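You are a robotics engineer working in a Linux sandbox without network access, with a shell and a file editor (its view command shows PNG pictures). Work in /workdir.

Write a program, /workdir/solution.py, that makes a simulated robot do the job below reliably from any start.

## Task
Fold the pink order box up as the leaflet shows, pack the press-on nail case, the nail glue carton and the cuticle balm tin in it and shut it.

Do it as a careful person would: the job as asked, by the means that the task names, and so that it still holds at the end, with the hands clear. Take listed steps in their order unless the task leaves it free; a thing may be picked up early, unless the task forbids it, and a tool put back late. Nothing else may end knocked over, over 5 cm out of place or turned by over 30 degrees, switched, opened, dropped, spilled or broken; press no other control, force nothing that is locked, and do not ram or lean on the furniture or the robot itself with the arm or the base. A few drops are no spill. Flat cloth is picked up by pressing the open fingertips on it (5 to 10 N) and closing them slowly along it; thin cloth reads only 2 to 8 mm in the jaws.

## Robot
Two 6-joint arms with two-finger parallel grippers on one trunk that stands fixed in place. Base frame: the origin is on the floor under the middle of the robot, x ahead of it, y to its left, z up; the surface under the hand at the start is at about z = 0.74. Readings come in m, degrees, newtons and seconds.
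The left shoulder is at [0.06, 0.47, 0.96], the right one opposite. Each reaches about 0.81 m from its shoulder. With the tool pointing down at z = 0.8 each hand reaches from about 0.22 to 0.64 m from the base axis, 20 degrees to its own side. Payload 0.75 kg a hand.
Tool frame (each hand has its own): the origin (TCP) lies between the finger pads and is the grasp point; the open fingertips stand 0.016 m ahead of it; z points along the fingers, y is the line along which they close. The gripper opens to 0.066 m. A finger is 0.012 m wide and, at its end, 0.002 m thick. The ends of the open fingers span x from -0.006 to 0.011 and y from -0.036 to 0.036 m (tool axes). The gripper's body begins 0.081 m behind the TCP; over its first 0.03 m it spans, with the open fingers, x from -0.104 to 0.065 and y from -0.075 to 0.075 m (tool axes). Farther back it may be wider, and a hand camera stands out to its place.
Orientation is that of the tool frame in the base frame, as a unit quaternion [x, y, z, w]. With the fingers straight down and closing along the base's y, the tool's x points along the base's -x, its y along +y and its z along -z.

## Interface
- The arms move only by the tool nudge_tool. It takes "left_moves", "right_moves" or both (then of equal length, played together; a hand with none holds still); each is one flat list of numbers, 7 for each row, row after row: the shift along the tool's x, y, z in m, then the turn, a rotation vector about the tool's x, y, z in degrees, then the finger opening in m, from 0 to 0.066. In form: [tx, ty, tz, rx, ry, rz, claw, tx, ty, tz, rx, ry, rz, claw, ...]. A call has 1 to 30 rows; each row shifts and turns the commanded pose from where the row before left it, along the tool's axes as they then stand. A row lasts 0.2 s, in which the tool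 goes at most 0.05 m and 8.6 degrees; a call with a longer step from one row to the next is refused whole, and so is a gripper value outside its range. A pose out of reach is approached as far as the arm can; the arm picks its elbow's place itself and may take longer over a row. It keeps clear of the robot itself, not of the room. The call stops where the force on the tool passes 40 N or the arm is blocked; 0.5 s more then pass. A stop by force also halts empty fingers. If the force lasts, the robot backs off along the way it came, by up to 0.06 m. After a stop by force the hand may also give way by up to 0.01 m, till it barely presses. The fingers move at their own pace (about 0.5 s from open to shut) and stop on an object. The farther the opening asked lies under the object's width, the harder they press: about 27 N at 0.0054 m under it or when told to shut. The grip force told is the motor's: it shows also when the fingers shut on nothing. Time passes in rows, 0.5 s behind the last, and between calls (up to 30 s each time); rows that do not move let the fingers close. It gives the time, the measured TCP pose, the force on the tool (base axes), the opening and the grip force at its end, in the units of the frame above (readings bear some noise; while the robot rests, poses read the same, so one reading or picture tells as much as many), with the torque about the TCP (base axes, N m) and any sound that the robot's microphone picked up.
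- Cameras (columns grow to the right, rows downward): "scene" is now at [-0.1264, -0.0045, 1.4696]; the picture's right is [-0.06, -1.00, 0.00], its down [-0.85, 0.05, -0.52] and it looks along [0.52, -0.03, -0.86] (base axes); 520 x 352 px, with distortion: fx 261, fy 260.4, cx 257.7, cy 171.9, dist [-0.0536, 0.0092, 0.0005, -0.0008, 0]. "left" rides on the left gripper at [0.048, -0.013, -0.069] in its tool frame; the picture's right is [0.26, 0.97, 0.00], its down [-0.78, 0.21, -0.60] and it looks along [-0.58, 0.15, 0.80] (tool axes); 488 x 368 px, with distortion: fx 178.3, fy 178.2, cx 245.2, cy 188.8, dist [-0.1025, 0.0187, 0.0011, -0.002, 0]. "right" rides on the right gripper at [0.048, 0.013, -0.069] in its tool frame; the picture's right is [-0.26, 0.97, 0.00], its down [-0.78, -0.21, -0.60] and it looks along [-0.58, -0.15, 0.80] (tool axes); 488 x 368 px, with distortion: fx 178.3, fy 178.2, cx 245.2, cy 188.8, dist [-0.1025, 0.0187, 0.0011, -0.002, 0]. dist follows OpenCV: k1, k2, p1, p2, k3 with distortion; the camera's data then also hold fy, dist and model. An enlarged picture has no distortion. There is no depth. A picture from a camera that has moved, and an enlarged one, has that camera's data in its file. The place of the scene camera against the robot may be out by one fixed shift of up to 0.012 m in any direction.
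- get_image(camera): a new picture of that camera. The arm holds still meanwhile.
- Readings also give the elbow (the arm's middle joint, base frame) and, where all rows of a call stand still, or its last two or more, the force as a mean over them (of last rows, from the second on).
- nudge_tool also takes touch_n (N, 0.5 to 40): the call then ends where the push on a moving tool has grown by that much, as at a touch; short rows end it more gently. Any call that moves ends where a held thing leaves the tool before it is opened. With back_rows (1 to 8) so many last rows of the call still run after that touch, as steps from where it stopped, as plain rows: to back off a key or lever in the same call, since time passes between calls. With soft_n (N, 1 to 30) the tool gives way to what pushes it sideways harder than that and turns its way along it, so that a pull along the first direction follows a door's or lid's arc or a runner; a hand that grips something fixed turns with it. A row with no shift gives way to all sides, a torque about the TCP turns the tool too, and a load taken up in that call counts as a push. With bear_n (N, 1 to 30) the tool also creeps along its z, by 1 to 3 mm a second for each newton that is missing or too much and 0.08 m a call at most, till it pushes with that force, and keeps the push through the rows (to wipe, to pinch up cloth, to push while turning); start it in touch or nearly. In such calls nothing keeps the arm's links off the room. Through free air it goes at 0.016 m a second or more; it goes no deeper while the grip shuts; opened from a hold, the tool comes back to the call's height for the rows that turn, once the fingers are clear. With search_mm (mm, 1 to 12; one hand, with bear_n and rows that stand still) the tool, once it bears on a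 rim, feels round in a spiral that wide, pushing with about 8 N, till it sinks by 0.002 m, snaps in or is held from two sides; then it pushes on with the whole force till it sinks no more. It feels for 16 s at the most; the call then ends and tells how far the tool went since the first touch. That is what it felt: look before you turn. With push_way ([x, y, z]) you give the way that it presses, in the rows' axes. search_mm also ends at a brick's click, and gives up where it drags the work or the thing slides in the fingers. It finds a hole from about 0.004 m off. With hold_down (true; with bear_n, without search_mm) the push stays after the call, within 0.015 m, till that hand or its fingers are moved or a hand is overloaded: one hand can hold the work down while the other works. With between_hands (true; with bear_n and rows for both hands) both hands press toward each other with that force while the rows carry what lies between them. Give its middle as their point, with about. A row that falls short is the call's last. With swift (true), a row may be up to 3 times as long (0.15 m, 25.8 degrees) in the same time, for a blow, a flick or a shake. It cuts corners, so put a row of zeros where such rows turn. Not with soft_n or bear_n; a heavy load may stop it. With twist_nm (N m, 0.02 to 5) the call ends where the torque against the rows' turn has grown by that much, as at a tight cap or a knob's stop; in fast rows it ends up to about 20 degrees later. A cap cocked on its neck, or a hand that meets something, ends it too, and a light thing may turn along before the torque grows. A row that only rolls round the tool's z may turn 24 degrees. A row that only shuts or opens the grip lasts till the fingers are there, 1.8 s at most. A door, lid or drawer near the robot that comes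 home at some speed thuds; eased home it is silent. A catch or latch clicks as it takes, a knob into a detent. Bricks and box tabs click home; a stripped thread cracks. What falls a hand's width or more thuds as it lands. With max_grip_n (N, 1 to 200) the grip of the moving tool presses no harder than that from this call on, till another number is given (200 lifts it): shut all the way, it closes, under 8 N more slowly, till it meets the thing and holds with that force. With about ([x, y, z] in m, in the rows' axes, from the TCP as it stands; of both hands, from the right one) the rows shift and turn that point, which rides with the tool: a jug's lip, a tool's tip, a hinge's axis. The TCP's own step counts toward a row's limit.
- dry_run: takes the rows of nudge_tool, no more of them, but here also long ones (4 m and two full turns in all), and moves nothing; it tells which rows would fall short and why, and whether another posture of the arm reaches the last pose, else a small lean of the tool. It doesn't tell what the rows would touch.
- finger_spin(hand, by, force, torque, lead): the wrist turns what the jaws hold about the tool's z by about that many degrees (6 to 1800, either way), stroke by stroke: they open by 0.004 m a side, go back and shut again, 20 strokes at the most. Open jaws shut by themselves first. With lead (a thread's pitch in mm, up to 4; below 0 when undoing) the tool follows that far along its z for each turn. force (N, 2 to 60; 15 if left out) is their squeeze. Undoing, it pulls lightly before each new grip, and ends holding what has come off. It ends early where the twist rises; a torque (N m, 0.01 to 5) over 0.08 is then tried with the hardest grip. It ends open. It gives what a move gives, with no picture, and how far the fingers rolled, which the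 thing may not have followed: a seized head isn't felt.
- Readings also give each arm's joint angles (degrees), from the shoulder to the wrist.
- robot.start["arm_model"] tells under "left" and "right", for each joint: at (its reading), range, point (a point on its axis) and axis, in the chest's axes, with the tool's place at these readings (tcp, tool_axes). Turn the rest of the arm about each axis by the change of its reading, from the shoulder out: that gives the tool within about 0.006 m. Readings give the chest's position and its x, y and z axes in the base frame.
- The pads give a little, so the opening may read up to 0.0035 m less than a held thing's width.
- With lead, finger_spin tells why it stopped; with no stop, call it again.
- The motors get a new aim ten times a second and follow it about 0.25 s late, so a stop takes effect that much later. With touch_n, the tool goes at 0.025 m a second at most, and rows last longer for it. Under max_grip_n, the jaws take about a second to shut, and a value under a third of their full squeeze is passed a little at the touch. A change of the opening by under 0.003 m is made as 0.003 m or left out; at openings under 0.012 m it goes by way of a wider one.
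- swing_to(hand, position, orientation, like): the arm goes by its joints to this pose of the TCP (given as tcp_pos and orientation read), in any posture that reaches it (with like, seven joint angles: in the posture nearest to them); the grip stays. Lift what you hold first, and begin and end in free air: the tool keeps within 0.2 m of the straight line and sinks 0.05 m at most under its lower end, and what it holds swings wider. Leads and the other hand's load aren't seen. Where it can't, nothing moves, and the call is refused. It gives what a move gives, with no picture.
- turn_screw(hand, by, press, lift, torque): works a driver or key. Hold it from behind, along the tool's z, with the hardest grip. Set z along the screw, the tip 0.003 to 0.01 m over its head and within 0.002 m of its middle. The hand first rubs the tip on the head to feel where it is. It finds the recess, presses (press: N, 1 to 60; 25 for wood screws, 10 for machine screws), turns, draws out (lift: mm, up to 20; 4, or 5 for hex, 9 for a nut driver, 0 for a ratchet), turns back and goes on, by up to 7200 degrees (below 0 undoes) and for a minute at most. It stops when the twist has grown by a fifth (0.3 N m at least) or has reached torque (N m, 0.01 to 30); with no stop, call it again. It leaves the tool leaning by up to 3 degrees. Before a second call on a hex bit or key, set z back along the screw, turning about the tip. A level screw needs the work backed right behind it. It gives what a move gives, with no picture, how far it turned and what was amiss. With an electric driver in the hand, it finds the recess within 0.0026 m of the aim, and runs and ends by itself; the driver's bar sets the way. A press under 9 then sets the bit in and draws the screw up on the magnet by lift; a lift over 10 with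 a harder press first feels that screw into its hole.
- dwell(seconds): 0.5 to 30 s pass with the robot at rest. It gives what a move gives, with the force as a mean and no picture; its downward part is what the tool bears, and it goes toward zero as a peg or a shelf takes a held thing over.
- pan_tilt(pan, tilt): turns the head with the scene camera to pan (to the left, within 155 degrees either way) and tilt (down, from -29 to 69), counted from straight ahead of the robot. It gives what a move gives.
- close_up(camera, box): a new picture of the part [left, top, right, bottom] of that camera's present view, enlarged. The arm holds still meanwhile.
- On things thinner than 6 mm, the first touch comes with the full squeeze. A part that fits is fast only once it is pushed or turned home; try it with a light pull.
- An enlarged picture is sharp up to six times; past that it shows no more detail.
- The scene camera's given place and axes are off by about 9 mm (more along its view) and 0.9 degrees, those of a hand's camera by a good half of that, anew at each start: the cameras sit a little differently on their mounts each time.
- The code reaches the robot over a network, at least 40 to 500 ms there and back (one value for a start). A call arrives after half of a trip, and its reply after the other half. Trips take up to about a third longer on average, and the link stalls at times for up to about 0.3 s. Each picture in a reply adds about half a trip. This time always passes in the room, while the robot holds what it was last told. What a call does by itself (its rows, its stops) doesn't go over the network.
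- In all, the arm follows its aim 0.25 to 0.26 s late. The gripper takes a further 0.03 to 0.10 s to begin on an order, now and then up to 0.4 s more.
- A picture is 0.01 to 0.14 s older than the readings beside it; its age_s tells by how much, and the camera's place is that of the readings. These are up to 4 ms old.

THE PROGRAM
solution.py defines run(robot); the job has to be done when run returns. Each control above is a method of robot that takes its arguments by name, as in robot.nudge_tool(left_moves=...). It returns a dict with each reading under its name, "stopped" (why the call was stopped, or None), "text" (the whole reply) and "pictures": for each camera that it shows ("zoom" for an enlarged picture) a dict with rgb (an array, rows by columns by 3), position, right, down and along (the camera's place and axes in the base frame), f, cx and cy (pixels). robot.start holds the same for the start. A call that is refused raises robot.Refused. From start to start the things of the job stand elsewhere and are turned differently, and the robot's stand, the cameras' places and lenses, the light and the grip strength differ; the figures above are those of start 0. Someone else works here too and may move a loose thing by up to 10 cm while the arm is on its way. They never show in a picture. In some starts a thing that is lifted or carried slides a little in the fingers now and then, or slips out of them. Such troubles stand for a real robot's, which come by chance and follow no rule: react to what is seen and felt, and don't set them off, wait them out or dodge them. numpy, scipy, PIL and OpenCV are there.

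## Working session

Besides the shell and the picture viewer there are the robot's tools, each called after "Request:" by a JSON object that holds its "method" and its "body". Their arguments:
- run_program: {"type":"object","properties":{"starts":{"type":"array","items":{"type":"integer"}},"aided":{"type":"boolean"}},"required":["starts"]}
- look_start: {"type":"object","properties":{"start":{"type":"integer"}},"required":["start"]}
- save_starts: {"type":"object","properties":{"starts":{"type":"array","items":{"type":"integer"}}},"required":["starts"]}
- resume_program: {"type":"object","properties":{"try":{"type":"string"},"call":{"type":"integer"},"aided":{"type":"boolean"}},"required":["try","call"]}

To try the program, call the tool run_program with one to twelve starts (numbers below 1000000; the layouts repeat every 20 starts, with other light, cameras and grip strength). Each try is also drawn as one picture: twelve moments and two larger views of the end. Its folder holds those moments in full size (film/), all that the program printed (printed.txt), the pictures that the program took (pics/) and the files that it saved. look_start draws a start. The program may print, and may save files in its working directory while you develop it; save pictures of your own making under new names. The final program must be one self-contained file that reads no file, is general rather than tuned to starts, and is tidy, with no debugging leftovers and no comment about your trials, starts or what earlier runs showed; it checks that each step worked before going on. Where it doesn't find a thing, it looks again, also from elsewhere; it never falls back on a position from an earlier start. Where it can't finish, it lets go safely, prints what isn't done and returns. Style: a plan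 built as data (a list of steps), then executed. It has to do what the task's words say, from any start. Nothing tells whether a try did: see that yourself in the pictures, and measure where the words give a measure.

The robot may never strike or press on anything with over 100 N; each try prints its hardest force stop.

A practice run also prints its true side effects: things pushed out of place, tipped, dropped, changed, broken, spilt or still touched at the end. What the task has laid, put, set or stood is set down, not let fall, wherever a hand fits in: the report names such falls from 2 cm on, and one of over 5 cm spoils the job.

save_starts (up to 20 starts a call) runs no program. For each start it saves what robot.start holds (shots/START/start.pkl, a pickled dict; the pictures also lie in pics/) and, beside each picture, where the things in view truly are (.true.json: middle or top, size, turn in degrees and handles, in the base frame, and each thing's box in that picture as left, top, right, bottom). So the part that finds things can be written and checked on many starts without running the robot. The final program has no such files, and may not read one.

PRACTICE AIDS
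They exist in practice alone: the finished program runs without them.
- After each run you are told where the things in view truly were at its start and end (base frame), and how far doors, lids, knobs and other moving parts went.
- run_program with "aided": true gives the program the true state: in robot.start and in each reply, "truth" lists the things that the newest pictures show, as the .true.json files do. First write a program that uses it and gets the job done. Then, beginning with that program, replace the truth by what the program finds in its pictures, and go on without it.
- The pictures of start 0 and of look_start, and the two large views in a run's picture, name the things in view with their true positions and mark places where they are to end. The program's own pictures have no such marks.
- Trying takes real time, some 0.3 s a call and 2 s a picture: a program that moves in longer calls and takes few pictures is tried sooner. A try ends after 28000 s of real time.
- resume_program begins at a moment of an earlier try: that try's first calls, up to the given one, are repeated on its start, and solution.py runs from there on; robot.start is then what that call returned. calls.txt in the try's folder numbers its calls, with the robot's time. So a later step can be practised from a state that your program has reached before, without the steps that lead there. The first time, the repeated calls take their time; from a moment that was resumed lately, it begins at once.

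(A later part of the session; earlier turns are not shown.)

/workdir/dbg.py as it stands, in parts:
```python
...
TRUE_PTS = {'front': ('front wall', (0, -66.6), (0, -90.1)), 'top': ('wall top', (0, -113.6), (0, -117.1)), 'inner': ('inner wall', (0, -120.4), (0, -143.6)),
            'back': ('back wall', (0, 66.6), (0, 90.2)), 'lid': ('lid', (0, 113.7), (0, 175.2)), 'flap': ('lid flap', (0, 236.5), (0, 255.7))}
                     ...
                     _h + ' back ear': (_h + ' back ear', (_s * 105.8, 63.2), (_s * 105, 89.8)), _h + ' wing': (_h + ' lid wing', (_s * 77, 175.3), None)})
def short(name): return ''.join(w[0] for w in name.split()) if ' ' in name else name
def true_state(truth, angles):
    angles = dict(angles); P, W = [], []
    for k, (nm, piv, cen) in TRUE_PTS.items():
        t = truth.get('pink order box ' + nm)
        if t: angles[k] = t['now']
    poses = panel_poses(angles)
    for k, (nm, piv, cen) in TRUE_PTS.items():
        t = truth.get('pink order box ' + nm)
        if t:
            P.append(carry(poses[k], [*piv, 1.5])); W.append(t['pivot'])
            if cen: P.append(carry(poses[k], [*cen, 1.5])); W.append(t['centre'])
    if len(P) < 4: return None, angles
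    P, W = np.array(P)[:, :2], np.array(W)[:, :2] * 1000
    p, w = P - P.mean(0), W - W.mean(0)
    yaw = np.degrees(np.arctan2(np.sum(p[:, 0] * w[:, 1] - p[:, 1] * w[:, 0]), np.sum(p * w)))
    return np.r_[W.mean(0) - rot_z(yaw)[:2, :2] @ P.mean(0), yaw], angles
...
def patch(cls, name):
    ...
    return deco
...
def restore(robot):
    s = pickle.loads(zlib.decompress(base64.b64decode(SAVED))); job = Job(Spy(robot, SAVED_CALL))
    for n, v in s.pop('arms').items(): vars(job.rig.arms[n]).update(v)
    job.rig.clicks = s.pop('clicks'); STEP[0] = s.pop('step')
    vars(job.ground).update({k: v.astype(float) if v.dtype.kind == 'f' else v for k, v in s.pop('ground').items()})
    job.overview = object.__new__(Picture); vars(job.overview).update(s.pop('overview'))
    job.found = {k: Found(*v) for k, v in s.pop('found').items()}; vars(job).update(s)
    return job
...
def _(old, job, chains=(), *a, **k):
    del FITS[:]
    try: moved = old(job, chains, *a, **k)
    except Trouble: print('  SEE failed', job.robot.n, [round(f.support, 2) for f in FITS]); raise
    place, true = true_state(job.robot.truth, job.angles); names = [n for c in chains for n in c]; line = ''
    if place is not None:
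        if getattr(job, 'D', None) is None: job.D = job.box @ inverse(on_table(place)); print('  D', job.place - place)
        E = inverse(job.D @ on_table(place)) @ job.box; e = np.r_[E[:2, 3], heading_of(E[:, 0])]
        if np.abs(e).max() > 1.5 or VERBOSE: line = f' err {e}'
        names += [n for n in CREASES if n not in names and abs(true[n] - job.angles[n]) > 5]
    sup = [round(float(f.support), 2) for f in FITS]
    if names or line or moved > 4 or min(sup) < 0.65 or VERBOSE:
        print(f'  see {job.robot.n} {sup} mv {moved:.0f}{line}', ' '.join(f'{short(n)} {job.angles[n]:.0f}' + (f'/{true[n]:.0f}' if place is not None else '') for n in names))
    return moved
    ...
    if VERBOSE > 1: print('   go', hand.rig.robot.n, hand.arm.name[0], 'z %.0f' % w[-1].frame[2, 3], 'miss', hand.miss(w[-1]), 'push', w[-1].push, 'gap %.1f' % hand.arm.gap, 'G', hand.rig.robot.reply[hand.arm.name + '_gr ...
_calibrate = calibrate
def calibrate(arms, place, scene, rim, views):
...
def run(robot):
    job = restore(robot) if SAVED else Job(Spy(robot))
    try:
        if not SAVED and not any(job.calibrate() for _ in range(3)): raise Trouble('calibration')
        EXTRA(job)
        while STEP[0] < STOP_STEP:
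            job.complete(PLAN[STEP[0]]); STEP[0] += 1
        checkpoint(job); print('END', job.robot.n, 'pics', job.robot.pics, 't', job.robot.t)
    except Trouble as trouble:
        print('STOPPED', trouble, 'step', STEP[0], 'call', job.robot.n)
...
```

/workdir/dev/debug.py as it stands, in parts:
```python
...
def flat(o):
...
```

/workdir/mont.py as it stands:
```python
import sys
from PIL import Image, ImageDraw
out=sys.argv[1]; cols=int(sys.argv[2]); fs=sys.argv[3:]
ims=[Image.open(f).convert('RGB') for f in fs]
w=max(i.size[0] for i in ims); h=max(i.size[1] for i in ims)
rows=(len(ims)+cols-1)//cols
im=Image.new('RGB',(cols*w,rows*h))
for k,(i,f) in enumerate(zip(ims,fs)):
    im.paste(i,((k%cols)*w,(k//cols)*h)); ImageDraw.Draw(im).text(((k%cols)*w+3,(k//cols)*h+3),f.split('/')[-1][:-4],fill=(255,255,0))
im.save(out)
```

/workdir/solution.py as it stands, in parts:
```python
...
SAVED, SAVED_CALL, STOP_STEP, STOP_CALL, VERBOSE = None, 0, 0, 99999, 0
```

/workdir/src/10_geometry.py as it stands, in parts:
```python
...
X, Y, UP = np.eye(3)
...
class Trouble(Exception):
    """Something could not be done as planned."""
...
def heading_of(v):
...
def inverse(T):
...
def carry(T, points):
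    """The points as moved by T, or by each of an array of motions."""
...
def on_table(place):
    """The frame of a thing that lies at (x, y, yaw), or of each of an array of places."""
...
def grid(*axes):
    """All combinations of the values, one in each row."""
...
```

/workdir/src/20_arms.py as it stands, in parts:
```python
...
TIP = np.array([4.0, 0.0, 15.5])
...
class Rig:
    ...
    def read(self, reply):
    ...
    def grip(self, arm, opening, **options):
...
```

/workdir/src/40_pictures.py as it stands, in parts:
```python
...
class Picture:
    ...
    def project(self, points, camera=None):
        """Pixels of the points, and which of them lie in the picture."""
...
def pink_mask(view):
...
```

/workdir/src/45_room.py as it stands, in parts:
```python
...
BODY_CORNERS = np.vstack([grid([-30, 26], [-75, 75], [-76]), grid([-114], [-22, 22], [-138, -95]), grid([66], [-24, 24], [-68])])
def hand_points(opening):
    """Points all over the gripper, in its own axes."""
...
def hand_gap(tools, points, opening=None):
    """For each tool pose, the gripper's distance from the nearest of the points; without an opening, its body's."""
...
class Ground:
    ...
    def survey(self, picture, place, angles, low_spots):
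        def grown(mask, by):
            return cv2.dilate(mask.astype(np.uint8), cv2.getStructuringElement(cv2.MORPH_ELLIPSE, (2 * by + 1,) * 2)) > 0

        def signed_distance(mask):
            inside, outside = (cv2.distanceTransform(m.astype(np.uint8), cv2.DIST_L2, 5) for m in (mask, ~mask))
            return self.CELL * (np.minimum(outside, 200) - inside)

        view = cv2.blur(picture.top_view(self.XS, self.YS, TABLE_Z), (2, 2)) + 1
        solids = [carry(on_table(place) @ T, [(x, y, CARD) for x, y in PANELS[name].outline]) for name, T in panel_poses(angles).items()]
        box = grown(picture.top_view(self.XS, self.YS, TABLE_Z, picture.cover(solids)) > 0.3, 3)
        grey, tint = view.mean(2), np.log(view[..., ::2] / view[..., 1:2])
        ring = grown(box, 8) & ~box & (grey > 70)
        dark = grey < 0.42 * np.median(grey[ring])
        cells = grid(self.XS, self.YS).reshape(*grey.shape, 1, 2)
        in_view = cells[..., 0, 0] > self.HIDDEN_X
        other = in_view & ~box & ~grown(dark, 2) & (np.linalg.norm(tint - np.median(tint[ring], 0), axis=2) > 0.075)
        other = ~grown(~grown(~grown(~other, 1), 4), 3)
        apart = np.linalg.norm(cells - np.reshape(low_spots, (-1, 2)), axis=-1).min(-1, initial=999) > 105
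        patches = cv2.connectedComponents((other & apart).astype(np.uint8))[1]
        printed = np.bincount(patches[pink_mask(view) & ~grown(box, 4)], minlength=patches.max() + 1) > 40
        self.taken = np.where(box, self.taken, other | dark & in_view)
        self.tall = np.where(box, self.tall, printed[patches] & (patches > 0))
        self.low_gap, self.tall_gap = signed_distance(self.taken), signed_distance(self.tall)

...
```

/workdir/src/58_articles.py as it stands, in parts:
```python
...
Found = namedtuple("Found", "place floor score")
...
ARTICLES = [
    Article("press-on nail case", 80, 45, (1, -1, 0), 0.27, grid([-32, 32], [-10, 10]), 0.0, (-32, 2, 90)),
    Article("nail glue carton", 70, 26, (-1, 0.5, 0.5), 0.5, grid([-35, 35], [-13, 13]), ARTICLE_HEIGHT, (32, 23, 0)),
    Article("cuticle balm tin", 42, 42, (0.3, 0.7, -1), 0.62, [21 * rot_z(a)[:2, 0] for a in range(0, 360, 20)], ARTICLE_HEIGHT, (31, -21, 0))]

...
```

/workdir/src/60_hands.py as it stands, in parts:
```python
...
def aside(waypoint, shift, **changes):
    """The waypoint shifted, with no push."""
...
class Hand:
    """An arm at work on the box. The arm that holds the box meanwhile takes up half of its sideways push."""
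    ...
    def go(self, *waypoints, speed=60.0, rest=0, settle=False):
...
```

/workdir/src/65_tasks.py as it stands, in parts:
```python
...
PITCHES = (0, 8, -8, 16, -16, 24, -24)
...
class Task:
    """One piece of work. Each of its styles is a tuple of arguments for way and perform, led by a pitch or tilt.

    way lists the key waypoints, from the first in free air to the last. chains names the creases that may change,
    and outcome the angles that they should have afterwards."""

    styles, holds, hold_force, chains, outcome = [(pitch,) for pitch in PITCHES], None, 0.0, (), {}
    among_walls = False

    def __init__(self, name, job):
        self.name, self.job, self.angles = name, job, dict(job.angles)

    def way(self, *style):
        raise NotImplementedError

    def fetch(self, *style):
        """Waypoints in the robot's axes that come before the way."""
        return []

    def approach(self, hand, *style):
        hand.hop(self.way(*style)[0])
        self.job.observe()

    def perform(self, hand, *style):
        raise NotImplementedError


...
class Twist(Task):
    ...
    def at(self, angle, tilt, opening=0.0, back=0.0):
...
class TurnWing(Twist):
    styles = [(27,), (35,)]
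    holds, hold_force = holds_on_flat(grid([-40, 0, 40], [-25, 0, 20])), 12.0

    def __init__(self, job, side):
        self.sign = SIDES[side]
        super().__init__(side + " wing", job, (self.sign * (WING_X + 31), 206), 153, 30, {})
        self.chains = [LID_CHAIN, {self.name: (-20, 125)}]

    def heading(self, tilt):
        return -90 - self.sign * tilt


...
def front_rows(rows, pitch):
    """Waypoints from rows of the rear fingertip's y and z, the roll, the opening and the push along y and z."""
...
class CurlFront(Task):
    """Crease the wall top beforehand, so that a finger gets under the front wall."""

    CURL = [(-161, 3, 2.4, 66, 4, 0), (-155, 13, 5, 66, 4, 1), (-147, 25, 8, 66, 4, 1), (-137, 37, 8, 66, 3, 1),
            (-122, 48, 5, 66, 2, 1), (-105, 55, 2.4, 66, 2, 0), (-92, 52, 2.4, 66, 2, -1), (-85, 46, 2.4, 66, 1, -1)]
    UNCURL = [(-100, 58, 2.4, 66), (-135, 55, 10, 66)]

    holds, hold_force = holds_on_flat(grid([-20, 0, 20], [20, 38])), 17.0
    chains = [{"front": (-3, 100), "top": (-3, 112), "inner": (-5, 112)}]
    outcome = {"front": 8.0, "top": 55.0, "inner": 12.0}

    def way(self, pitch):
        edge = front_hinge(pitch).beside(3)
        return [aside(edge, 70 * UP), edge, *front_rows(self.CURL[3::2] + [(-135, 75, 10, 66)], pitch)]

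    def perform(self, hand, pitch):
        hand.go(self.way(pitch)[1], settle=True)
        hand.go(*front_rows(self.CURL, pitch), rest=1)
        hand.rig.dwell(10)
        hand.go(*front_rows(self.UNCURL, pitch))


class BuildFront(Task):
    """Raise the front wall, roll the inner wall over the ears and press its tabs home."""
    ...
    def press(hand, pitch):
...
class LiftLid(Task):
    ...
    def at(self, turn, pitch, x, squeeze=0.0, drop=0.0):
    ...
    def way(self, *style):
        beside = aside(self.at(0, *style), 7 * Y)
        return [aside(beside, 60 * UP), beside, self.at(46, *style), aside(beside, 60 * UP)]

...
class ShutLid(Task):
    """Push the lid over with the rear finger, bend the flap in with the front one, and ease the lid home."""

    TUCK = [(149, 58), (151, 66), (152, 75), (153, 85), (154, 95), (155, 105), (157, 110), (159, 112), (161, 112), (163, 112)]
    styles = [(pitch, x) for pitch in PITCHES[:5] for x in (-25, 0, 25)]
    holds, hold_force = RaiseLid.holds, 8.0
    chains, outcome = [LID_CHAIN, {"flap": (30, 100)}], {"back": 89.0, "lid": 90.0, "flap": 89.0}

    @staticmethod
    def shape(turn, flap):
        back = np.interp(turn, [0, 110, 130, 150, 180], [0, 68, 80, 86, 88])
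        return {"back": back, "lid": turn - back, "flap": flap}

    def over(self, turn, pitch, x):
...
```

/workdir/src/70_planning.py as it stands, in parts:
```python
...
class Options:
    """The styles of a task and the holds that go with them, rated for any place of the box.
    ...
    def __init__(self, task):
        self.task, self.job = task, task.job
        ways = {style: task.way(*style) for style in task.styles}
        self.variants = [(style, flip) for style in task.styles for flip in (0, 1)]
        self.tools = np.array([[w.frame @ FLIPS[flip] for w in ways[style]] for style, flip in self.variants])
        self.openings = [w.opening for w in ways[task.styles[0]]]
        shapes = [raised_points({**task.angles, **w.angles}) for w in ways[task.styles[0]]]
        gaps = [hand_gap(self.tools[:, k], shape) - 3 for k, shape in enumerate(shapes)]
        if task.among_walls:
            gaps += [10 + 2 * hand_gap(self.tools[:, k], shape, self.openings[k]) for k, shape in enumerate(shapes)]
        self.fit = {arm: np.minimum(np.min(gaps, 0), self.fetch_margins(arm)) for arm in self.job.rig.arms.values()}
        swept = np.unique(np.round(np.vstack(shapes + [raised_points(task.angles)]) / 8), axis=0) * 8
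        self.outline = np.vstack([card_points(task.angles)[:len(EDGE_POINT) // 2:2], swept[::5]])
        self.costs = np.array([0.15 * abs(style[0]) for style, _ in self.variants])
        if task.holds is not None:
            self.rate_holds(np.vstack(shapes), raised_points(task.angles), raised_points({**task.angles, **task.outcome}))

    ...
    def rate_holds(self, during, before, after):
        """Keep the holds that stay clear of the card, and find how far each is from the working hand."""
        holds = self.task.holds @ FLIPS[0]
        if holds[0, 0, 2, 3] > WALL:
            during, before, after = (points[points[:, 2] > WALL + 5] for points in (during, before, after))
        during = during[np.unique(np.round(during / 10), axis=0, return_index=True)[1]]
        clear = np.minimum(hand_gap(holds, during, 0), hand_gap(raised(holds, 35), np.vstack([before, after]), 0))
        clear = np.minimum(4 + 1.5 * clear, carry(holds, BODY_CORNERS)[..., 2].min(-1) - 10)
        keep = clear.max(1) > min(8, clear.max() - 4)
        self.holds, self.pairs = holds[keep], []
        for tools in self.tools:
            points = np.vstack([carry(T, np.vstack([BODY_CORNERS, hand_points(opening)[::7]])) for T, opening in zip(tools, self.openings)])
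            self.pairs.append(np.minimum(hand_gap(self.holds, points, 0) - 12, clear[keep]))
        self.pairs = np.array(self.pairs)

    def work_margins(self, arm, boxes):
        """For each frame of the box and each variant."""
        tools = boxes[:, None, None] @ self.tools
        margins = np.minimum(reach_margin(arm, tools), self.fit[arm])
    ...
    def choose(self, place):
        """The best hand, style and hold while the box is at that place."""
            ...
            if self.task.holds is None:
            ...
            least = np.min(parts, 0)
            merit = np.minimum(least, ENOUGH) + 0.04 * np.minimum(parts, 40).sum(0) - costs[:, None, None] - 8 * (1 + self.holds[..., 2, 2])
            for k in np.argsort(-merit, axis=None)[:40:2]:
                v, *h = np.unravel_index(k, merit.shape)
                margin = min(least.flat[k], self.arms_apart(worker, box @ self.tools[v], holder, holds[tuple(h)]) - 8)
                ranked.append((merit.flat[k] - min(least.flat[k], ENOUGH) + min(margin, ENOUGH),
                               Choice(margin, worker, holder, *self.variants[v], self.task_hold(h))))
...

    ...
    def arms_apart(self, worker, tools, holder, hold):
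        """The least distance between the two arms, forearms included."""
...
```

```bash
cd /workdir && cat > ed.py <<'EOF'
"""tiny edit helper: from ed import *; sub('65', old, new)"""
import glob
def sub(n, old, new, count=1):
    f = glob.glob(f'/workdir/src/{n}_*.py')[0] if n.isdigit() else n; s = open(f).read()
    assert s.count(old) >= 1 and (count == 0 or s.count(old) == count), (f, s.count(old), old[:60])
    open(f, 'w').write(s.replace(old, new))
def between(n, first, last, new):
    f = glob.glob(f'/workdir/src/{n}_*.py')[0] if n.isdigit() else n; s = open(f).read()
    a = s.index(first); b = s.index(last, a) if last else len(s)
    open(f, 'w').write(s[:a] + new + s[b:])
EOF
python3 - <<'EOF'
from ed import *
sub('45','''        printed = np.bincount(patches[pink_mask(view) & ~grown(box, 4)], minlength=patches.max() + 1) > 40
''','''        pink = pink_mask(view) & ~grown(box, 4) & (patches > 0)
        printed = (np.bincount(patches[pink], minlength=patches.max() + 1) > 40)[patches]
''')
sub('45','printed[patches] & (patches > 0))','printed & grown(pink & printed, 22))')
sub('58','(-32, 2, 90)','(-30, 2, 90)'); sub('58','(32, 23, 0)','(34, 20, 0)'); sub('58','(31, -21, 0)','(29, -22, 90)')
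sub('65','''    and outcome the angles that they should have afterwards."""

    styles, holds, hold_force, chains, outcome = [(pitch,) for pitch in PITCHES], None, 0.0, (), {}
    among_walls = False
''','''    and outcome the angles that they should have afterwards. By the allowance the hands may come nearer than usual
    to the card and to each other."""

    styles, holds, hold_force, chains, outcome = [(pitch,) for pitch in PITCHES], None, 0.0, (), {}
    among_walls, allowance = False, 0.0
''')
sub('65','''    styles = [(27,), (35,)]
''','''    styles, allowance = [(27,), (33,)], 15.0
''')
sub('65','grid([-20, 0, 20], [20, 38])','grid([-20, 0, 20], [20, 27, 34])')
sub('65','''    styles = [(pitch, x) for pitch in PITCHES[:5] for x in (-25, 0, 25)]
''','''    styles, allowance = [(pitch, x) for pitch in PITCHES[:5] for x in (-25, 0, 25)], 8.0
''')
sub('70','hand_gap(self.tools[:, k], shape) - 3 for','hand_gap(self.tools[:, k], shape) - 3 + task.allowance for')
sub('70','''        self.holds, self.pairs = holds[keep], []
        for tools in self.tools:
            points = np.vstack([carry(T, np.vstack([BODY_CORNERS, hand_points(opening)[::7]])) for T, opening in zip(tools, self.openings)])
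            self.pairs.append(np.minimum(hand_gap(self.holds, points, 0) - 12, clear[keep]))
        self.pairs = np.array(self.pairs)
''','''        self.holds, self.pairs = holds[keep], []
        for tools in self.tools:
            points = np.vstack([carry(T, np.vstack([BODY_CORNERS, hand_points(opening)[::7]])) for T, opening in zip(tools, self.openings)])
            self.pairs.append(np.minimum(hand_gap(self.holds, points, 0) - 12, clear[keep]) + self.task.allowance)
        self.pairs = np.array(self.pairs)
        levers = self.tools[:, None, :, :3, 3] - carry(self.holds[:, 0], [TIP])
        twists = np.abs(np.cross(levers, self.pushes)[..., 2]).max(-1)
        self.hold_costs = 0.015 * twists[..., None] + 8 * (1 + self.holds[..., 2, 2])
''')
sub('70','''        self.openings = [w.opening for w in ways[task.styles[0]]]
''','''        self.openings = [w.opening for w in ways[task.styles[0]]]
        self.pushes = np.array([w.push for w in ways[task.styles[0]]])
''')
sub('70','- costs[:, None, None] - 8 * (1 + self.holds[..., 2, 2])','- costs[:, None, None] - self.hold_costs')
sub('70','''                margin = min(least.flat[k], self.arms_apart(worker, box @ self.tools[v], holder, holds[tuple(h)]) - 8)
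''','''                apart = self.arms_apart(worker, box @ self.tools[v], holder, holds[tuple(h)])
                margin = min(least.flat[k], apart - 8 + self.task.allowance)
''')
sub('65','self.at(0, *style), 7 * Y)\n        return [aside(beside, 60 * UP), beside, self.at(46, *style), aside','self.at(0, *style), 7 * Y)\n        return [aside(beside, 60 * UP), beside, self.at(46, *style, 12), aside')
EOF
(python3 tp.py 5 0 1 3 4 > o1.txt 2>&1 &) ; python3 mk.py from=069:419 v=1
```

```text
2180 lines
```

```bash
cd /workdir && python3 - <<'EOF'
from ed import *
sub('dbg.py',"    job.found = {k: Found(*v)","    if 'failures' in s: s['attempts'] = s.pop('failures')\n    job.found = {k: Found(*v)")
EOF
python3 mk.py from=069:419 v=1
```

```text
2181 lines
```

Request:
{"method": "resume_program", "body": {"try": "069_start5", "call": 419, "aided": true}}

```text
start 5: the program ran to its end; ended at 1647 s after 247 calls; force stops 1, the hardest at 40 N; side effects: order box is still touched; order box inner is still touched; picture: runs/073_start5/film.png
truly, at the start (base frame, m): pink order box middle [0.327, -0.139, 0.741], turned -146.0 degrees; press-on nail case middle [0.509, -0.004, 0.756], turned -132.0 degrees; pink order box inside top [0.328, -0.14, 0.743], turned -146.0 degrees; nail glue carton middle [0.45, 0.05, 0.756], turned -132.0 degrees; cuticle balm tin middle [0.394, 0.1, 0.756], turned -132.0 degrees; pink order box left front ear middle [0.362, -0.003, 0.741], turned to -0.0 degrees (shut 90.0, open 0.0); order board middle [0.45, 0.05, 0.744], turned -132.0 degrees; pink order box back wall middle [0.378, -0.214, 0.741], turned to -0.0 degrees (shut 90.0, open 0.0); pink order box right side middle [0.24, -0.198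, 0.741], turned to -0.0 degrees (shut 90.0, open 0.0); pink order box front wall middle [0.276, -0.064, 0.741], turned to -0.0 degrees (shut 90.0, open 0.0); pink order box inner wall middle [0.246, -0.02, 0.741], turned to 0.0 degrees (shut 90.0, open 0.0); pink order box left side middle [0.414, -0.08, 0.741], turned to -0.0 degrees (shut 90.0, open 0.0); pink order box wall top middle [0.261, -0.042, 0.741], turned to -0.0 degrees (shut 90.0, open 0.0); pink order box right back ear middle [0.29, -0.272, 0.741], turned to 0.0 degrees (shut 90.0, open 0.0); pink order box right front ear middle [0.188, -0.121, 0.741], turned to -0.0 degrees (shut 90.0, open 0.0); pink order box left back ear middle [0.464, -0.154, 0.741], turned to 0.0 degrees (shut 90.0, open 0.0)
truly, at the end (base frame, m): pink order box middle [0.348, -0.078, 0.741], turned -137.0 degrees; press-on nail case middle [0.509, -0.004, 0.756], turned -132.0 degrees; pink order box inside top [0.349, -0.079, 0.743], turned -137.0 degrees; nail glue carton middle [0.45, 0.05, 0.756], turned -132.0 degrees; cuticle balm tin middle [0.394, 0.1, 0.756], turned -132.0 degrees; pink order box wall top middle [0.299, -0.024, 0.789], turned to 68.9 degrees (shut 90.0, open 0.0); pink order box front wall middle [0.3, -0.025, 0.765], turned to 78.7 degrees (shut 90.0, open 0.0); pink order box inner wall middle [0.316, -0.043, 0.788], turned to 39.4 degrees (shut 90.0, open 0.0); pink order box back wall middle [0.41, -0.144, 0.741], turned to 0.0 degrees (shut 90.0, open 0.0); pink order box left back ear middle [0.431, -0.087, 0.764], turned to 89.1 degrees (shut 90.0, open 0.0); pink order box right front ear middle [0.268, -0.068, 0.766], turned to 93.3 degrees (shut 90.0, open 0.0); pink order box right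 back ear middle [0.351, -0.162, 0.766], turned to 90.2 degrees (shut 90.0, open 0.0); pink order box left front ear middle [0.363, -0.006, 0.764], turned to 135.1 degrees (shut 90.0, open 0.0); pink order box left side middle [0.407, -0.023, 0.765], turned to 92.2 degrees (shut 90.0, open 0.0); pink order box right side middle [0.288, -0.133, 0.765], turned to 88.8 degrees (shut 90.0, open 0.0); pink order box lid middle [0.468, -0.206, 0.742], turned to 0.0 degrees (shut 90.0, open 0.0)
truly, parts that move: pink order box left front ear turns from 90 (shut) to 0 (open) degrees: -0 at the start, -27.9 to 157.7 on the way, 135.1 at the end; pink order box back wall turns from 90 (shut) to 0 (open) degrees: -0 at the start, -3 to 0.2 on the way, 0 at the end; pink order box right side turns from 90 (shut) to 0 (open) degrees: -0 at the start, -0 to 147.6 on the way, 88.8 at the end; pink order box front wall turns from 90 (shut) to 0 (open) degrees: -0 at the start, -0.5 to 90.6 on the way, 78.7 at the end; pink order box inner wall turns from 90 (shut) to 0 (open) degrees: 0 at the start, 0 to 108.9 on the way, 39.4 at the end; pink order box left side turns from 90 (shut) to 0 (open) degrees: -0 at the start, -0 to 146.5 on the way, 92.2 at the end; pink order box wall top turns from 90 (shut) to 0 (open) degrees: -0 at the start, -0.2 to 105.6 on the way, 68.9 at the end; pink order box right back ear turns from 90 (shut) to 0 (open) degrees: 0 at the start, -32.5 to 157.2 on the way, 90.2 at the end
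 [1.1 1.6 0.4] top -3/13 inner 8/1
  see 544 [0.78] mv 9 err [0.3 1.3 0.1] front 17/17 top 54/54 inner -6/-6
@544 t1362 move R [ 370. -109. -137.] > [ 362. -109. -135.] > [ 354. -109. -133.] cpu 4
  see 548 [0.83] mv 0 err [0.4 1.4 0.2] front 17/6 top 53/62 inner -6/1
   take 1.8
  see 562 [0.85] mv 1 err [0.5 1.8 0.2] front 17/6
@562 t1404 front wall: L(-24,)1 m8 hold [ 0. 34.  3.] lean 39 cpu 1
  see 565 [0.84] mv 0 err [0.6 1.7 0.2] front 17/6 top 53/62 inner -6/1
  see 573 [0.81] mv 2 err [0.5 1.7 0.1] front 17/6 top 53/62 inner -6/1
  see 599 [0.76] mv 18 err [0.7 0.8 0.2] front 52/52 top 82/58 inner 98/59
@599 t1488 move R [ 357. -111. -130.] > [ 365. -103. -132.] > [ 373.  -95. -134.] cpu 4
  see 602 [0.75] mv 0 err [0.6 0.7 0.2] top 82/58 inner 98/59
   take 1.8
  see 613 [0.78] mv 1 err [0.7 0.8 0.3] top 82/58 inner 98/59
@613 t1521 front wall: L(-8,)1 m8 hold [ 0. 34.  3.] lean 39 cpu 1
  see 616 [0.73] mv 0 err [0.9 0.8 0.3] top 82/58 inner 98/59
  see 621 [0.76] mv 2 err [0.9 0.7 0.2] top 82/58 inner 98/59
   # 624 ['stopped in row 2 (left hand): the force on the tool passed its limit at 40 N (the readings are from after the stop); the commanded pose is now the measured one']
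front wall: a move was stopped: stopped in row 2 (left hand): the force on the tool passed its limit at 40 N (the readings are from after the stop); the commanded pose is now the measured one
  see 634 [0.86] mv 1 err [0.6 0.1 0.2] front 50/50 top 50/62 inner 70/58
@634 t1575 move R [ 374.  -94. -134.] > [ 358.  -86. -136.] > [ 342.  -78. -138.] cpu 3
  see 638 [0.92] mv 0 err [0.4 0.4 0. ] top 50/62 inner 70/58
   take 1.8
  see 653 [0.9] mv 1 err [0.3 0.3 0. ] inner 70/58
@653 t1616 front wall: L(0,)0 m7 hold [ 0. 34.  3.] lean 39 cpu 1
  see 656 [0.95] mv 1 err [ 0.2  1.4 -0.1] top 50/61 inner 69/58
  see 661 [0.94] mv 2 err [0.4 1.5 0.1] top 50/61 inner 69/58
   # 664 ["left hand out of reach, approached as far as the arm can: row 1 (row 1: the arm would meet the robot's body; short by 0.014 m and 2.0 degrees)"]
front wall: a move was stopped: out of reach
   # 665 ["left hand out of reach, approached as far as the arm can: row 1 (row 1: the arm would meet the robot's body; short by 0.024 m and 3.0 degrees)"]
While letting go: a move was stopped: out of reach
   # 666 ["left hand out of reach, approached as far as the arm can: row 1 (row 1: the arm would meet the robot's body; short by 0.019 m and 4.0 degrees)"]
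STOPPED a move was stopped: out of reach step 2 call 666
```

```bash
cd /workdir && head -34 runs/073_start5/printed.txt | cut -c1-200; cat o1.txt; ls runs/073_start5/pics | tail -32 | grep png | tr '\n' ' '
```

```text
@419 t0 move R [ 334. -110. -116.] > [ 342. -110. -126.] > [ 350. -110. -136.] cpu 1
  see 423 [0.87] mv 1 err [-0.1  1.7 -0.2] top -6/-0 inner -5/0
   take 1.8
  see 438 [0.83] mv 2 err [-0.3  1.4 -0. ] 
@438 t1088 inner wall's edge: L(-16,)1 m19 hold [-0. 35.  3.] lean 0 cpu 0
  see 440 [0.87] mv 1 err [-0.5  1.9 -0.1] top -6/-0
  see 444 [0.94] mv 3 err [1.2 1.9 0.4] top -6/-0
  see 456 [0.82] mv 3 err [0.2 1.4 0.1] top -6/-6 inner -2/-2
@456 t1140 inner wall's edge: L(-24,)1 m22 hold [-0. 10.  3.] lean 14 cpu 0
  see 458 [0.9] mv 1 err [-0.1  1.6 -0. ] top -6/2
  see 463 [0.83] mv 2 err [0.8 1.2 0.3] top -7/2
  see 476 [0.86] mv 1 err [0.1 1.6 0.1] top -7/-7 inner 1/1
@476 t1195 inner wall's edge: L(-24,)0 m19 hold [-0. 35.  3.] lean 0 cpu 0
  see 478 [0.87] mv 0 err [ 0.   1.6 -0. ] top -8/6
  see 483 [0.93] mv 1 err [0.1 1.7 0.1] front 5/0 top -8/6
  see 498 [0.88] mv 3 err [0.2 1.7 0.1] top -4/-4 inner 7/7
@498 t1253 move R [ 352. -108. -135.] > [ 360. -108. -137.] > [ 368. -108. -139.] cpu 2
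  see 502 [0.85] mv 0 err [0.5 1.5 0.2] front 6/1 top -4/13 inner 7/1
   take 1.8
  see 517 [0.84] mv 2 err [0.1 1.4 0.1] 
@517 t1294 wall top: L(-8,)1 m11 hold [ 0. 34.  3.] lean 32 cpu 1
  see 519 [0.86] mv 0 err [0.1 1.6 0.1] front 6/0 top -3/13
  see 528 [0.9] mv 3 err [1.1 1.6 0.4] top -3/13 inner 8/1
  see 544 [0.78] mv 9 err [0.3 1.3 0.1] front 17/17 top 54/54 inner -6/-6
@544 t1362 move R [ 370. -109. -137.] > [ 362. -109. -135.] > [ 354. -109. -133.] cpu 4
  see 548 [0.83] mv 0 err [0.4 1.4 0.2] front 17/6 top 53/62 inner -6/1
   take 1.8
  see 562 [0.85] mv 1 err [0.5 1.8 0.2] front 17/6
@562 t1404 front wall: L(-24,)1 m8 hold [ 0. 34.  3.] lean 39 cpu 1
  see 565 [0.84] mv 0 err [0.6 1.7 0.2] front 17/6 top 53/62 inner -6/1
  see 573 [0.81] mv 2 err [0.5 1.7 0.1] front 17/6 top 53/62 inner -6/1
  see 599 [0.76] mv 18 err [0.7 0.8 0.2] front 52/52 top 82/58 inner 98/59
@599 t1488 move R [ 357. -111. -130.] > [ 365. -103. -132.] > [ 373.  -95. -134.] cpu 4
  see 602 [0.75] mv 0 err [0.6 0.7 0.2] top 82/58 inner 98/59
5: [ 321.  -138.8 -146.2] | lse:L24m13 ls:L16m19 (1)>>r[337,-123,-142] rse:R24m16 (-9)>>r[369,-107,-130] rs:R8m18 | lbe:R0m16 rbe:R0m22 rfe:R0m14 (1)>>r[321,-107,-118] lfe:L0m20 | (-6)>>r[353,-107,-130] iwe:L-24m16 (-2)>>r[369,-107,-134] wt:L-16m14 NOMOVE fw:L-24m8 | (6)>>r[353,-91,-130] le:R0m16 (-4)>>r[337,-75,-142] bw:R0m17 | rw:R27m16 (-13)>>r[385,-123,-290] lw:R27m16 | (-10)>>r[321,-107,-350] f:L24m18 | pnc:R-30m13 (8)>>r[289,-75,-362] ngc:L12m17 cbt:L22m14 | (-13)>>r[385,-107,-222] l:R16m14
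0: [ 335.1 -199.2 -127.7] | rse:R0m11 (-9)>>r[367,-151,-128] lse:L24m14 ls:L16m13 rs:R8m16 | lbe:R0m22 rbe:R0m22 rfe:R0m14 (1)>>r[367,-183,-172] lfe:R0m16 | iwe:L16m17 (-14)>>r[319,-135,-176] wt:L16m13 NOMOVE fw:L24m8 | le:R0m14 bw:R0m15 | lw:R27m10 (-7)>>r[319,-135,-148] rw:R27m16 | f:R0m16 | pnc:R-30m16 ngc:R-30m12 cbt:L22m11 | (7)>>r[319,-135,-168] l:R-16m14
1: [ 304.8 -130.7 -151.6] | lse:L24m16 ls:L16m17 (-6)>>r[337,-147,-140] rse:R16m16 (-9)>>r[369,-147,-160] rs:R0m16 | lbe:R0m18 rbe:R0m19 rfe:R0m15 (7)>>r[369,-179,-172] lfe:R0m18 | iwe:L16m19 (-14)>>r[305,-147,-176] wt:L24m13 (6)>>r[337,-83,-148] fw:L-24m10 | le:R0m19 bw:R0m22 | rw:R27m16 (-12)>>r[369,-99,-288] lw:R27m16 | (-10)>>r[401,-99,-220] f:R0m17 | (7)>>r[401,-115,-200] pnc:R-30m16 ngc:R-30m16 (8)>>r[369,-99,-196] cbt:L22m22 | (4)>>r[369,-99,-208] l:R16m14
3: [ 327.3 -120.5 -139.6] | lse:L24m22 ls:L8m16 rse:R24m16 (-19)>>r[375,-120,-136] rs:R8m16 | lbe:R0m18 rbe:R0m22 rfe:R0m14 (3)>>r[343,-72,-148] lfe:L0m16 | iwe:L0m20 wt:L-8m12 NOMOVE fw:L-16m8 | le:R0m16 bw:R0m22 | rw:R27m16 (-13)>>r[311,-56,-40] lw:L27m16 | f:L0m18 | NOMOVE pnc:R-22m8 NOMOVE ngc:R-22m-8 (5)>>l[327,-88,-108] cbt:L30m10 | (2)>>r[375,-104,-144] l:R16m9
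4: [ 334.2 -138.6 -153.8] | lse:R-16m15 ls:R0m16 (1)>>r[350,-123,-150] rse:R24m16 (8)>>r[366,-123,-154] rs:R0m16 | lbe:R0m16 rbe:R0m22 rfe:R0m14 (7)>>r[366,-155,-174] lfe:R0m20 | iwe:L0m20 (-14)>>r[350,-75,-154] wt:L-16m14 NOMOVE fw:L-8m8 | le:R0m19 bw:R0m22 | rw:R27m16 (-13)>>r[318,-59,-38] lw:L27m16 | f:L0m19 | NOMOVE pnc:R-30m-6 NOMOVE ngc:L12m0 (4)>>l[302,-43,-18] cbt:L30m5 | l:L16m14
605_zoom.png 619_zoom.png 622_zoom.png 630_zoom.png 657_zoom.png 658_scene.png 660_zoom.png 671_zoom.png 674_zoom.png 679_zoom.png 693_zoom.png 694_scene.png 697_zoom.png 712_zoom.png 715_zoom.png 720_zoom.png 
```

```bash
cd /workdir && tail -8 runs/073_start5/calls.txt | cut -c1-420; ls runs/073_start5/film; python3 mont.py v/a.png 3 runs/073_start5/pics/{622,630,657,674,679,720}_zoom.png
```

```text
659 1639.0 s nudge_tool
660 1640.3 s nudge_tool
661 1640.5 s close_up
662 1643.2 s nudge_tool
663 1644.3 s nudge_tool
664 1645.3 s nudge_tool
665 1646.2 s nudge_tool
666 1647.2 s nudge_tool
00_146s.png
01_188s.png
02_246s.png
03_316s.png
04_395s.png
05_493s.png
06_652s.png
07_809s.png
08_1013s.png
09_1230s.png
10_1437s.png
11_1647s.png
```

View /workdir/v/a.png

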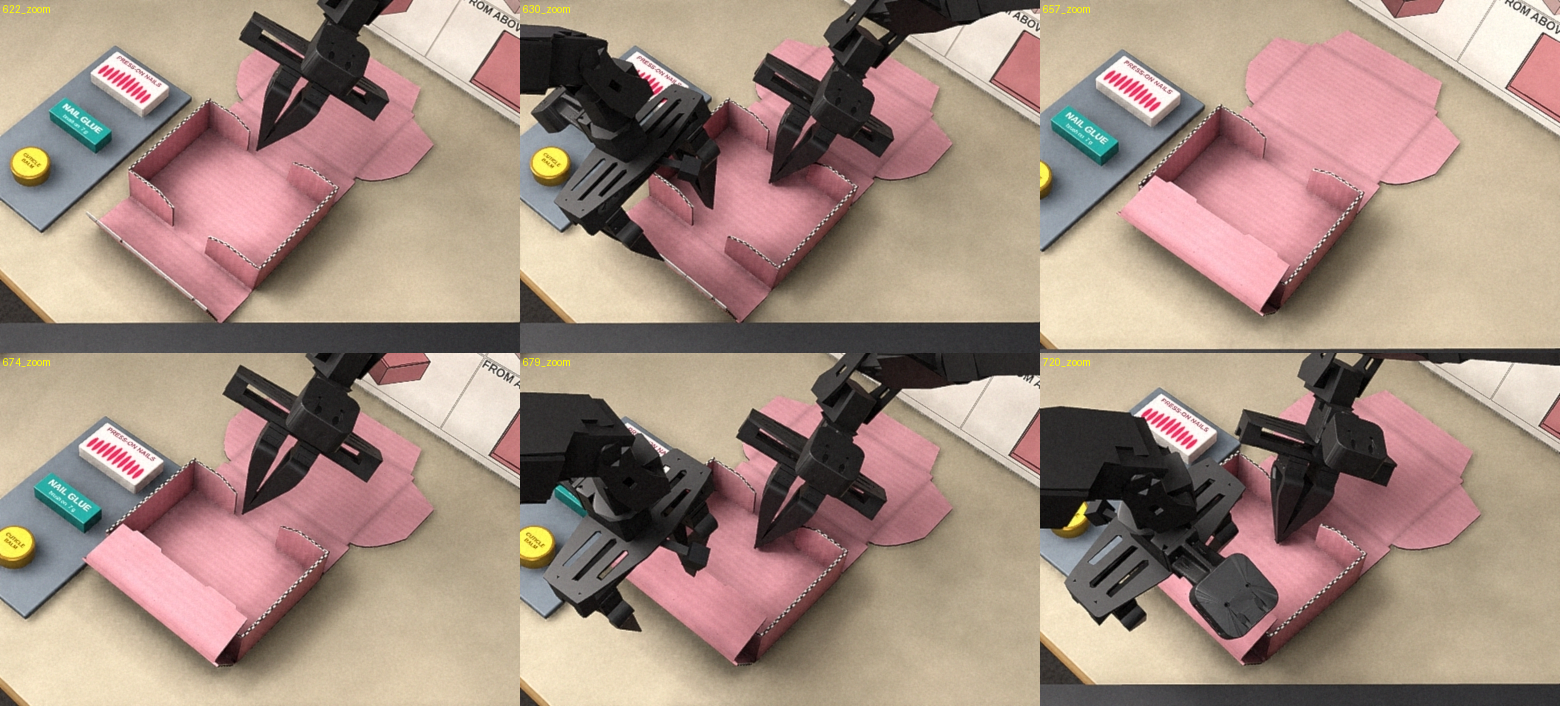

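```bash
cd /workdir && python3 - <<'EOF'
from ed import *
sub('dbg.py',"""def true_state(truth, angles):
    angles = dict(angles); P, W = [], []""","""def true_state(truth, angles):
    angles = dict(angles); P, W = [], []; KNOWN[:] = [k for k, v in TRUE_PTS.items() if 'pink order box ' + v[0] in truth]""")
sub('dbg.py',"def short(name)","KNOWN = []\ndef short(name)")
sub('dbg.py',"(f'/{true[n]:.0f}' if place is not None else '')","(f'/{true[n]:.0f}' if n in KNOWN else '')")
sub('dbg.py',"""_calibrate = calibrate""","""    if VERBOSE > 2: peek(hand.job, hand.arm)
SAID = {}
def peek(job, arm):
    job.robot.close_up(camera='scene', box=PEEK(job)); job.robot.get_image(camera=arm.name); job.robot.n
    place, true = true_state(job.robot.truth, job.angles); new = {k: true[k] for k in KNOWN if abs(true[k] - SAID.get(k, job.angles[k])) > 1.5}; SAID.update(new)
    E = inverse(job.box) @ job.D @ on_table(place) if place is not None else np.eye(4)
    print('      ', job.robot.n, 'box', np.r_[E[:2, 3], heading_of(E[:, 0])], ' '.join(f'{short(k)} {v:.0f}' for k, v in new.items()))
def PEEK(job):
    uv = job.overview.project(carry(job.box, [0, 20, 30]))[0]; uv = np.clip(uv, [75, 51], job.overview.size - [76, 52])
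    return [int(v) for v in (*uv - [74, 50], *uv + [74, 50])]
@patch(Rig, 'grip')
def _(old, rig, arm, *a, **k):
    g = old(rig, arm, *a, **k)
    if VERBOSE > 1: print('   grip', rig.robot.n, round(g, 1))
    if VERBOSE > 2: peek(JOB[0], arm)
    return g
JOB = []
_calibrate = calibrate""")
sub('dbg.py',"    try:\n        if not SAVED and","    JOB.append(job)\n    try:\n        if not SAVED and")
EOF
cat > x1.py <<'EOF'
_rows = front_rows
_go = Hand.go
def EXTRA(job):
    job.angles.update(front=6., top=62., inner=1.)
    task = BuildFront('fw', job); c = Options(task).choose(job.place); job.ck = 0; job.t0 = 0
    def perform(hand, pitch):
        global VERBOSE
        VERBOSE = 3; self = task
        hand.go(*front_rows(self.UNDER, pitch), settle=True)
        hand.go(*front_rows(self.RAISE[:5], pitch), speed=40)
        hand.go(*front_rows(self.RAISE[5:], pitch), speed=40, rest=2)
        hand.go(*front_rows(self.ROLL[:1], pitch), rest=2)
        for k in (1, 2, 4, 6): hand.go(*front_rows(self.ROLL[k:k + 1 + (k > 1)], pitch), speed=30)
        for height in (11, 9, 8, 8, 8):
            if hand.rig.grip(hand.arm, 0, max_grip_n=200) < 11:
                break
            hand.go(*front_rows([(-70, height, 0, min(hand.arm.gap + 7, 32), 2, -3)], pitch), rest=4)
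            hand.go(*(w._replace(opening=0.0) for w in front_rows([(-68.1, height, 0, 9)], pitch)))
        self.press(hand, pitch)
        raise Trouble('x')
    task.perform = perform; job.perform(task, c)
EOF
python3 mk.py from=073:562 x=x1.py
```

```text
2221 lines
```

Request:
{"method": "resume_program", "body": {"try": "073_start5", "call": 562, "aided": true}}

```text
start 5: the program ran to its end; ended at 1474 s after 65 calls; force stops 0; side effects: order box is still touched; picture: runs/074_start5/film.png
truly, at the start (base frame, m): pink order box middle [0.327, -0.139, 0.741], turned -146.0 degrees; press-on nail case middle [0.509, -0.004, 0.756], turned -132.0 degrees; pink order box inside top [0.328, -0.14, 0.743], turned -146.0 degrees; nail glue carton middle [0.45, 0.05, 0.756], turned -132.0 degrees; cuticle balm tin middle [0.394, 0.1, 0.756], turned -132.0 degrees; pink order box left front ear middle [0.362, -0.003, 0.741], turned to -0.0 degrees (shut 90.0, open 0.0); order board middle [0.45, 0.05, 0.744], turned -132.0 degrees; pink order box back wall middle [0.378, -0.214, 0.741], turned to -0.0 degrees (shut 90.0, open 0.0); pink order box right side middle [0.24, -0.198, 0.741], turned to -0.0 degrees (shut 90.0, open 0.0); pink order box front wall middle [0.276, -0.064, 0.741], turned to -0.0 degrees (shut 90.0, open 0.0); pink order box inner wall middle [0.246, -0.02, 0.741], turned to 0.0 degrees (shut 90.0, open 0.0); pink order box left side middle [0.414, -0.08, 0.741], turned to -0.0 degrees (shut 90.0, open 0.0); pink order box wall top middle [0.261, -0.042, 0.741], turned to -0.0 degrees (shut 90.0, open 0.0); pink order box right back ear middle [0.29, -0.272, 0.741], turned to 0.0 degrees (shut 90.0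, open 0.0); pink order box right front ear middle [0.188, -0.121, 0.741], turned to -0.0 degrees (shut 90.0, open 0.0); pink order box left back ear middle [0.464, -0.154, 0.741], turned to 0.0 degrees (shut 90.0, open 0.0)
truly, at the end (base frame, m): pink order box middle [0.357, -0.109, 0.741], turned -131.0 degrees; press-on nail case middle [0.509, -0.004, 0.756], turned -132.0 degrees; pink order box inside top [0.358, -0.11, 0.743], turned -131.0 degrees; nail glue carton middle [0.45, 0.05, 0.756], turned -132.0 degrees; cuticle balm tin middle [0.394, 0.1, 0.756], turned -132.0 degrees; pink order box wall top middle [0.309, -0.067, 0.79], turned to 70.0 degrees (shut 90.0, open 0.0); pink order box back wall middle [0.425, -0.168, 0.741], turned to -0.0 degrees (shut 90.0, open 0.0); pink order box right back ear middle [0.368, -0.192, 0.765], turned to 90.2 degrees (shut 90.0, open 0.0); pink order box inner wall middle [0.312, -0.07, 0.768], turned to 107.2 degrees (shut 90.0, open 0.0); pink order box left back ear middle [0.441, -0.109, 0.765], turned to 89.1 degrees (shut 90.0, open 0.0); pink order box front wall middle [0.307, -0.065, 0.765], turned to 89.6 degrees (shut 90.0, open 0.0); pink order box left front ear middle [0.344, -0.028, 0.765], turned to 89.6 degrees (shut 90.0, open 0.0); pink order box right side middle [0.303, -0.171, 0.765], turned to 89.6 degrees (shut 90.0, open 0.0); pink order box left side middle [0.411, -0.047, 0.765], turned to 89.1 degrees (shut 90.0, open 0.0); pink order box lid middle [0.489, -0.224, 0.741], turned to 0.0 degrees (shut 90.0, open 0.0); pink order box right lid wing middle [0.429, -0.297, 0.742], turned to 0.1 degrees (shut 90.0, open 0.0)
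truly, parts that move: pink order box left front ear turns from 90 (shut) to 0 (open) degrees: -0 at the start, -0 to 91.8 on the way, 89.6 at the end; pink order box back wall turns from 90 (shut) to 0 (open) degrees: -0 at the start, -1.4 to 0.8 on the way, -0 at the end; pink order box right side turns from 90 (shut) to 0 (open) degrees: -0 at the start, -0 to 89.9 on the way, 89.6 at the end; pink order box front wall turns from 90 (shut) to 0 (open) degrees: -0 at the start, -0 to 90 on the way, 89.6 at the end; pink order box inner wall turns from 90 (shut) to 0 (open) degrees: 0 at the start, 0 to 109.5 on the way, 107.2 at the end; pink order box left side turns from 90 (shut) to 0 (open) degrees: -0 at the start, -0 to 89.9 on the way, 89.1 at the end; pink order box wall top turns from 90 (shut) to 0 (open) degrees: -0 at the start, -0.2 to 105.6 on the way, 70 at the end; pink order box right back ear turns from 90 (shut) to 0 (open) degrees: 0 at the start, 0 to 90.2 on the way, 90.2 at the end
@0 t0 fw: L(-24,)1 m8 hold [ 0. 34.  3.] lean 32 cpu 3
  see 564 [0.79] mv 1 err [0.4 2.3 0.2] front 15/6 top 54/62 inner -6/1
  see 568 [0.82] mv 1 err [0.5 1.8 0.3] front 16/6 top 53/62 inner -6/1
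   go 569 l z 16 miss [-0.2  0.8 -0.4] push [0. 0. 0.] gap 65.8 G 0.1
       571 box [-0.6 -1.7 -0.2] front 6 top 62 inner 1 back 0 lid -0 lfe 90
   go 572 l z 46 miss [-4.  -3.8 -2.1] push [0. 5. 4.] gap 66.0 G 0.8
       574 box [0.5 2.6 1.7] front 53
   go 575 l z 60 miss [ 0.7 -4.1 -0.2] push [ 0.  8. -1.] gap 66.0 G 0.8
       577 box [0.1 2.4 1.7] front 90 lfe 92 rfe 91
   go 578 l z 55 miss [5.3 2.5 4.7] push [ 0.  8. -1.] gap 56.8 G 27.9
       580 box [0.  2.4 1.7] front 77 top 72
   go 581 l z 43 miss [ 5.6 -2.2 -6.2] push [ 0.  8. -4.] gap 57.3 G 29.1
       583 box [-0.   2.5  1.7] front 85 top 68
   go 584 l z 29 miss [ 5.2 -2.3 -4.8] push [ 0.  5. -5.] gap 50.8 G 25.4
       586 box [0.1 2.5 1.8] top 94 inner 12 ls 90 lfe 89 rs 90 rfe 89
   # 587 ['stopped in row 4 (left hand): the held thing left the tool; the commanded pose is now the measured one']
   # 588 ['stopped in row 1 (left hand): the held thing left the tool; the commanded pose is now the measured one']
   go 588 l z 17 miss [ 6.8 -2.5  1.1] push [ 0.  2. -3.] gap 27.1 G 2.6
       590 box [-1.   1.4  1.8] front 88 inner 61
   go 591 l z 13 miss [ 6.4 -0.8 -0.9] push [0. 0. 0.] gap 14.0 G 13.7
       593 box [-0.7 -0.1  1.9] top 71 inner 110
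   grip 594 8.5
       596 box [ 1.2 -1.2  1.7] 
   go 597 l z 19 miss [3.8 0.8 3.2] push [0. 0. 0.] gap 26.5 G 0.1
       599 box [ 1.2 -1.5  1.6] 
   go 600 l z 70 miss [ 4.3  3.5 12.1] push [0. 0. 0.] gap 26.5 G 0.0
       602 box [ 1.2 -1.5  1.6] 
   go 603 l z 70 miss [ 4.7  3.3 12.7] push [0. 0. 0.] gap 0.0 G 20.4
       605 box [ 1.2 -1.5  1.6] 
   go 610 l z 60 miss [-0.1 -0.2  1.8] push [0. 0. 0.] gap 0.0 G 20.6
       612 box [ 1.2 -1.5  1.6] 
   go 613 l z 52 miss [ 0.4 -0.2 -2.8] push [-0. -0. -6.] gap 0.0 G 20.1
       615 box [ 1.2 -1.5  1.6] inner 108
   go 616 l z 52 miss [ 0.4 -0.3 -2.5] push [ -0.  -0. -11.] gap 0.0 G 20.4
       618 box [ 1.3 -1.5  1.6] 
   go 619 l z 52 miss [ 0.4 -0.3 -2.5] push [ -0.  -0. -16.] gap 0.0 G 20.3
       621 box [ 1.3 -1.5  1.6] 
   go 622 l z 52 miss [ 0.5 -0.4 -2.4] push [ -0.  -0. -20.] gap 0.0 G 19.8
       624 box [ 1.2 -1.5  1.6] 
   go 625 l z 72 miss [ 1.  -1.2  1. ] push [0. 0. 0.] gap 0.0 G 20.1
       627 box [ 1.3 -1.4  1.6] 
STOPPED x step 2 call 627
```

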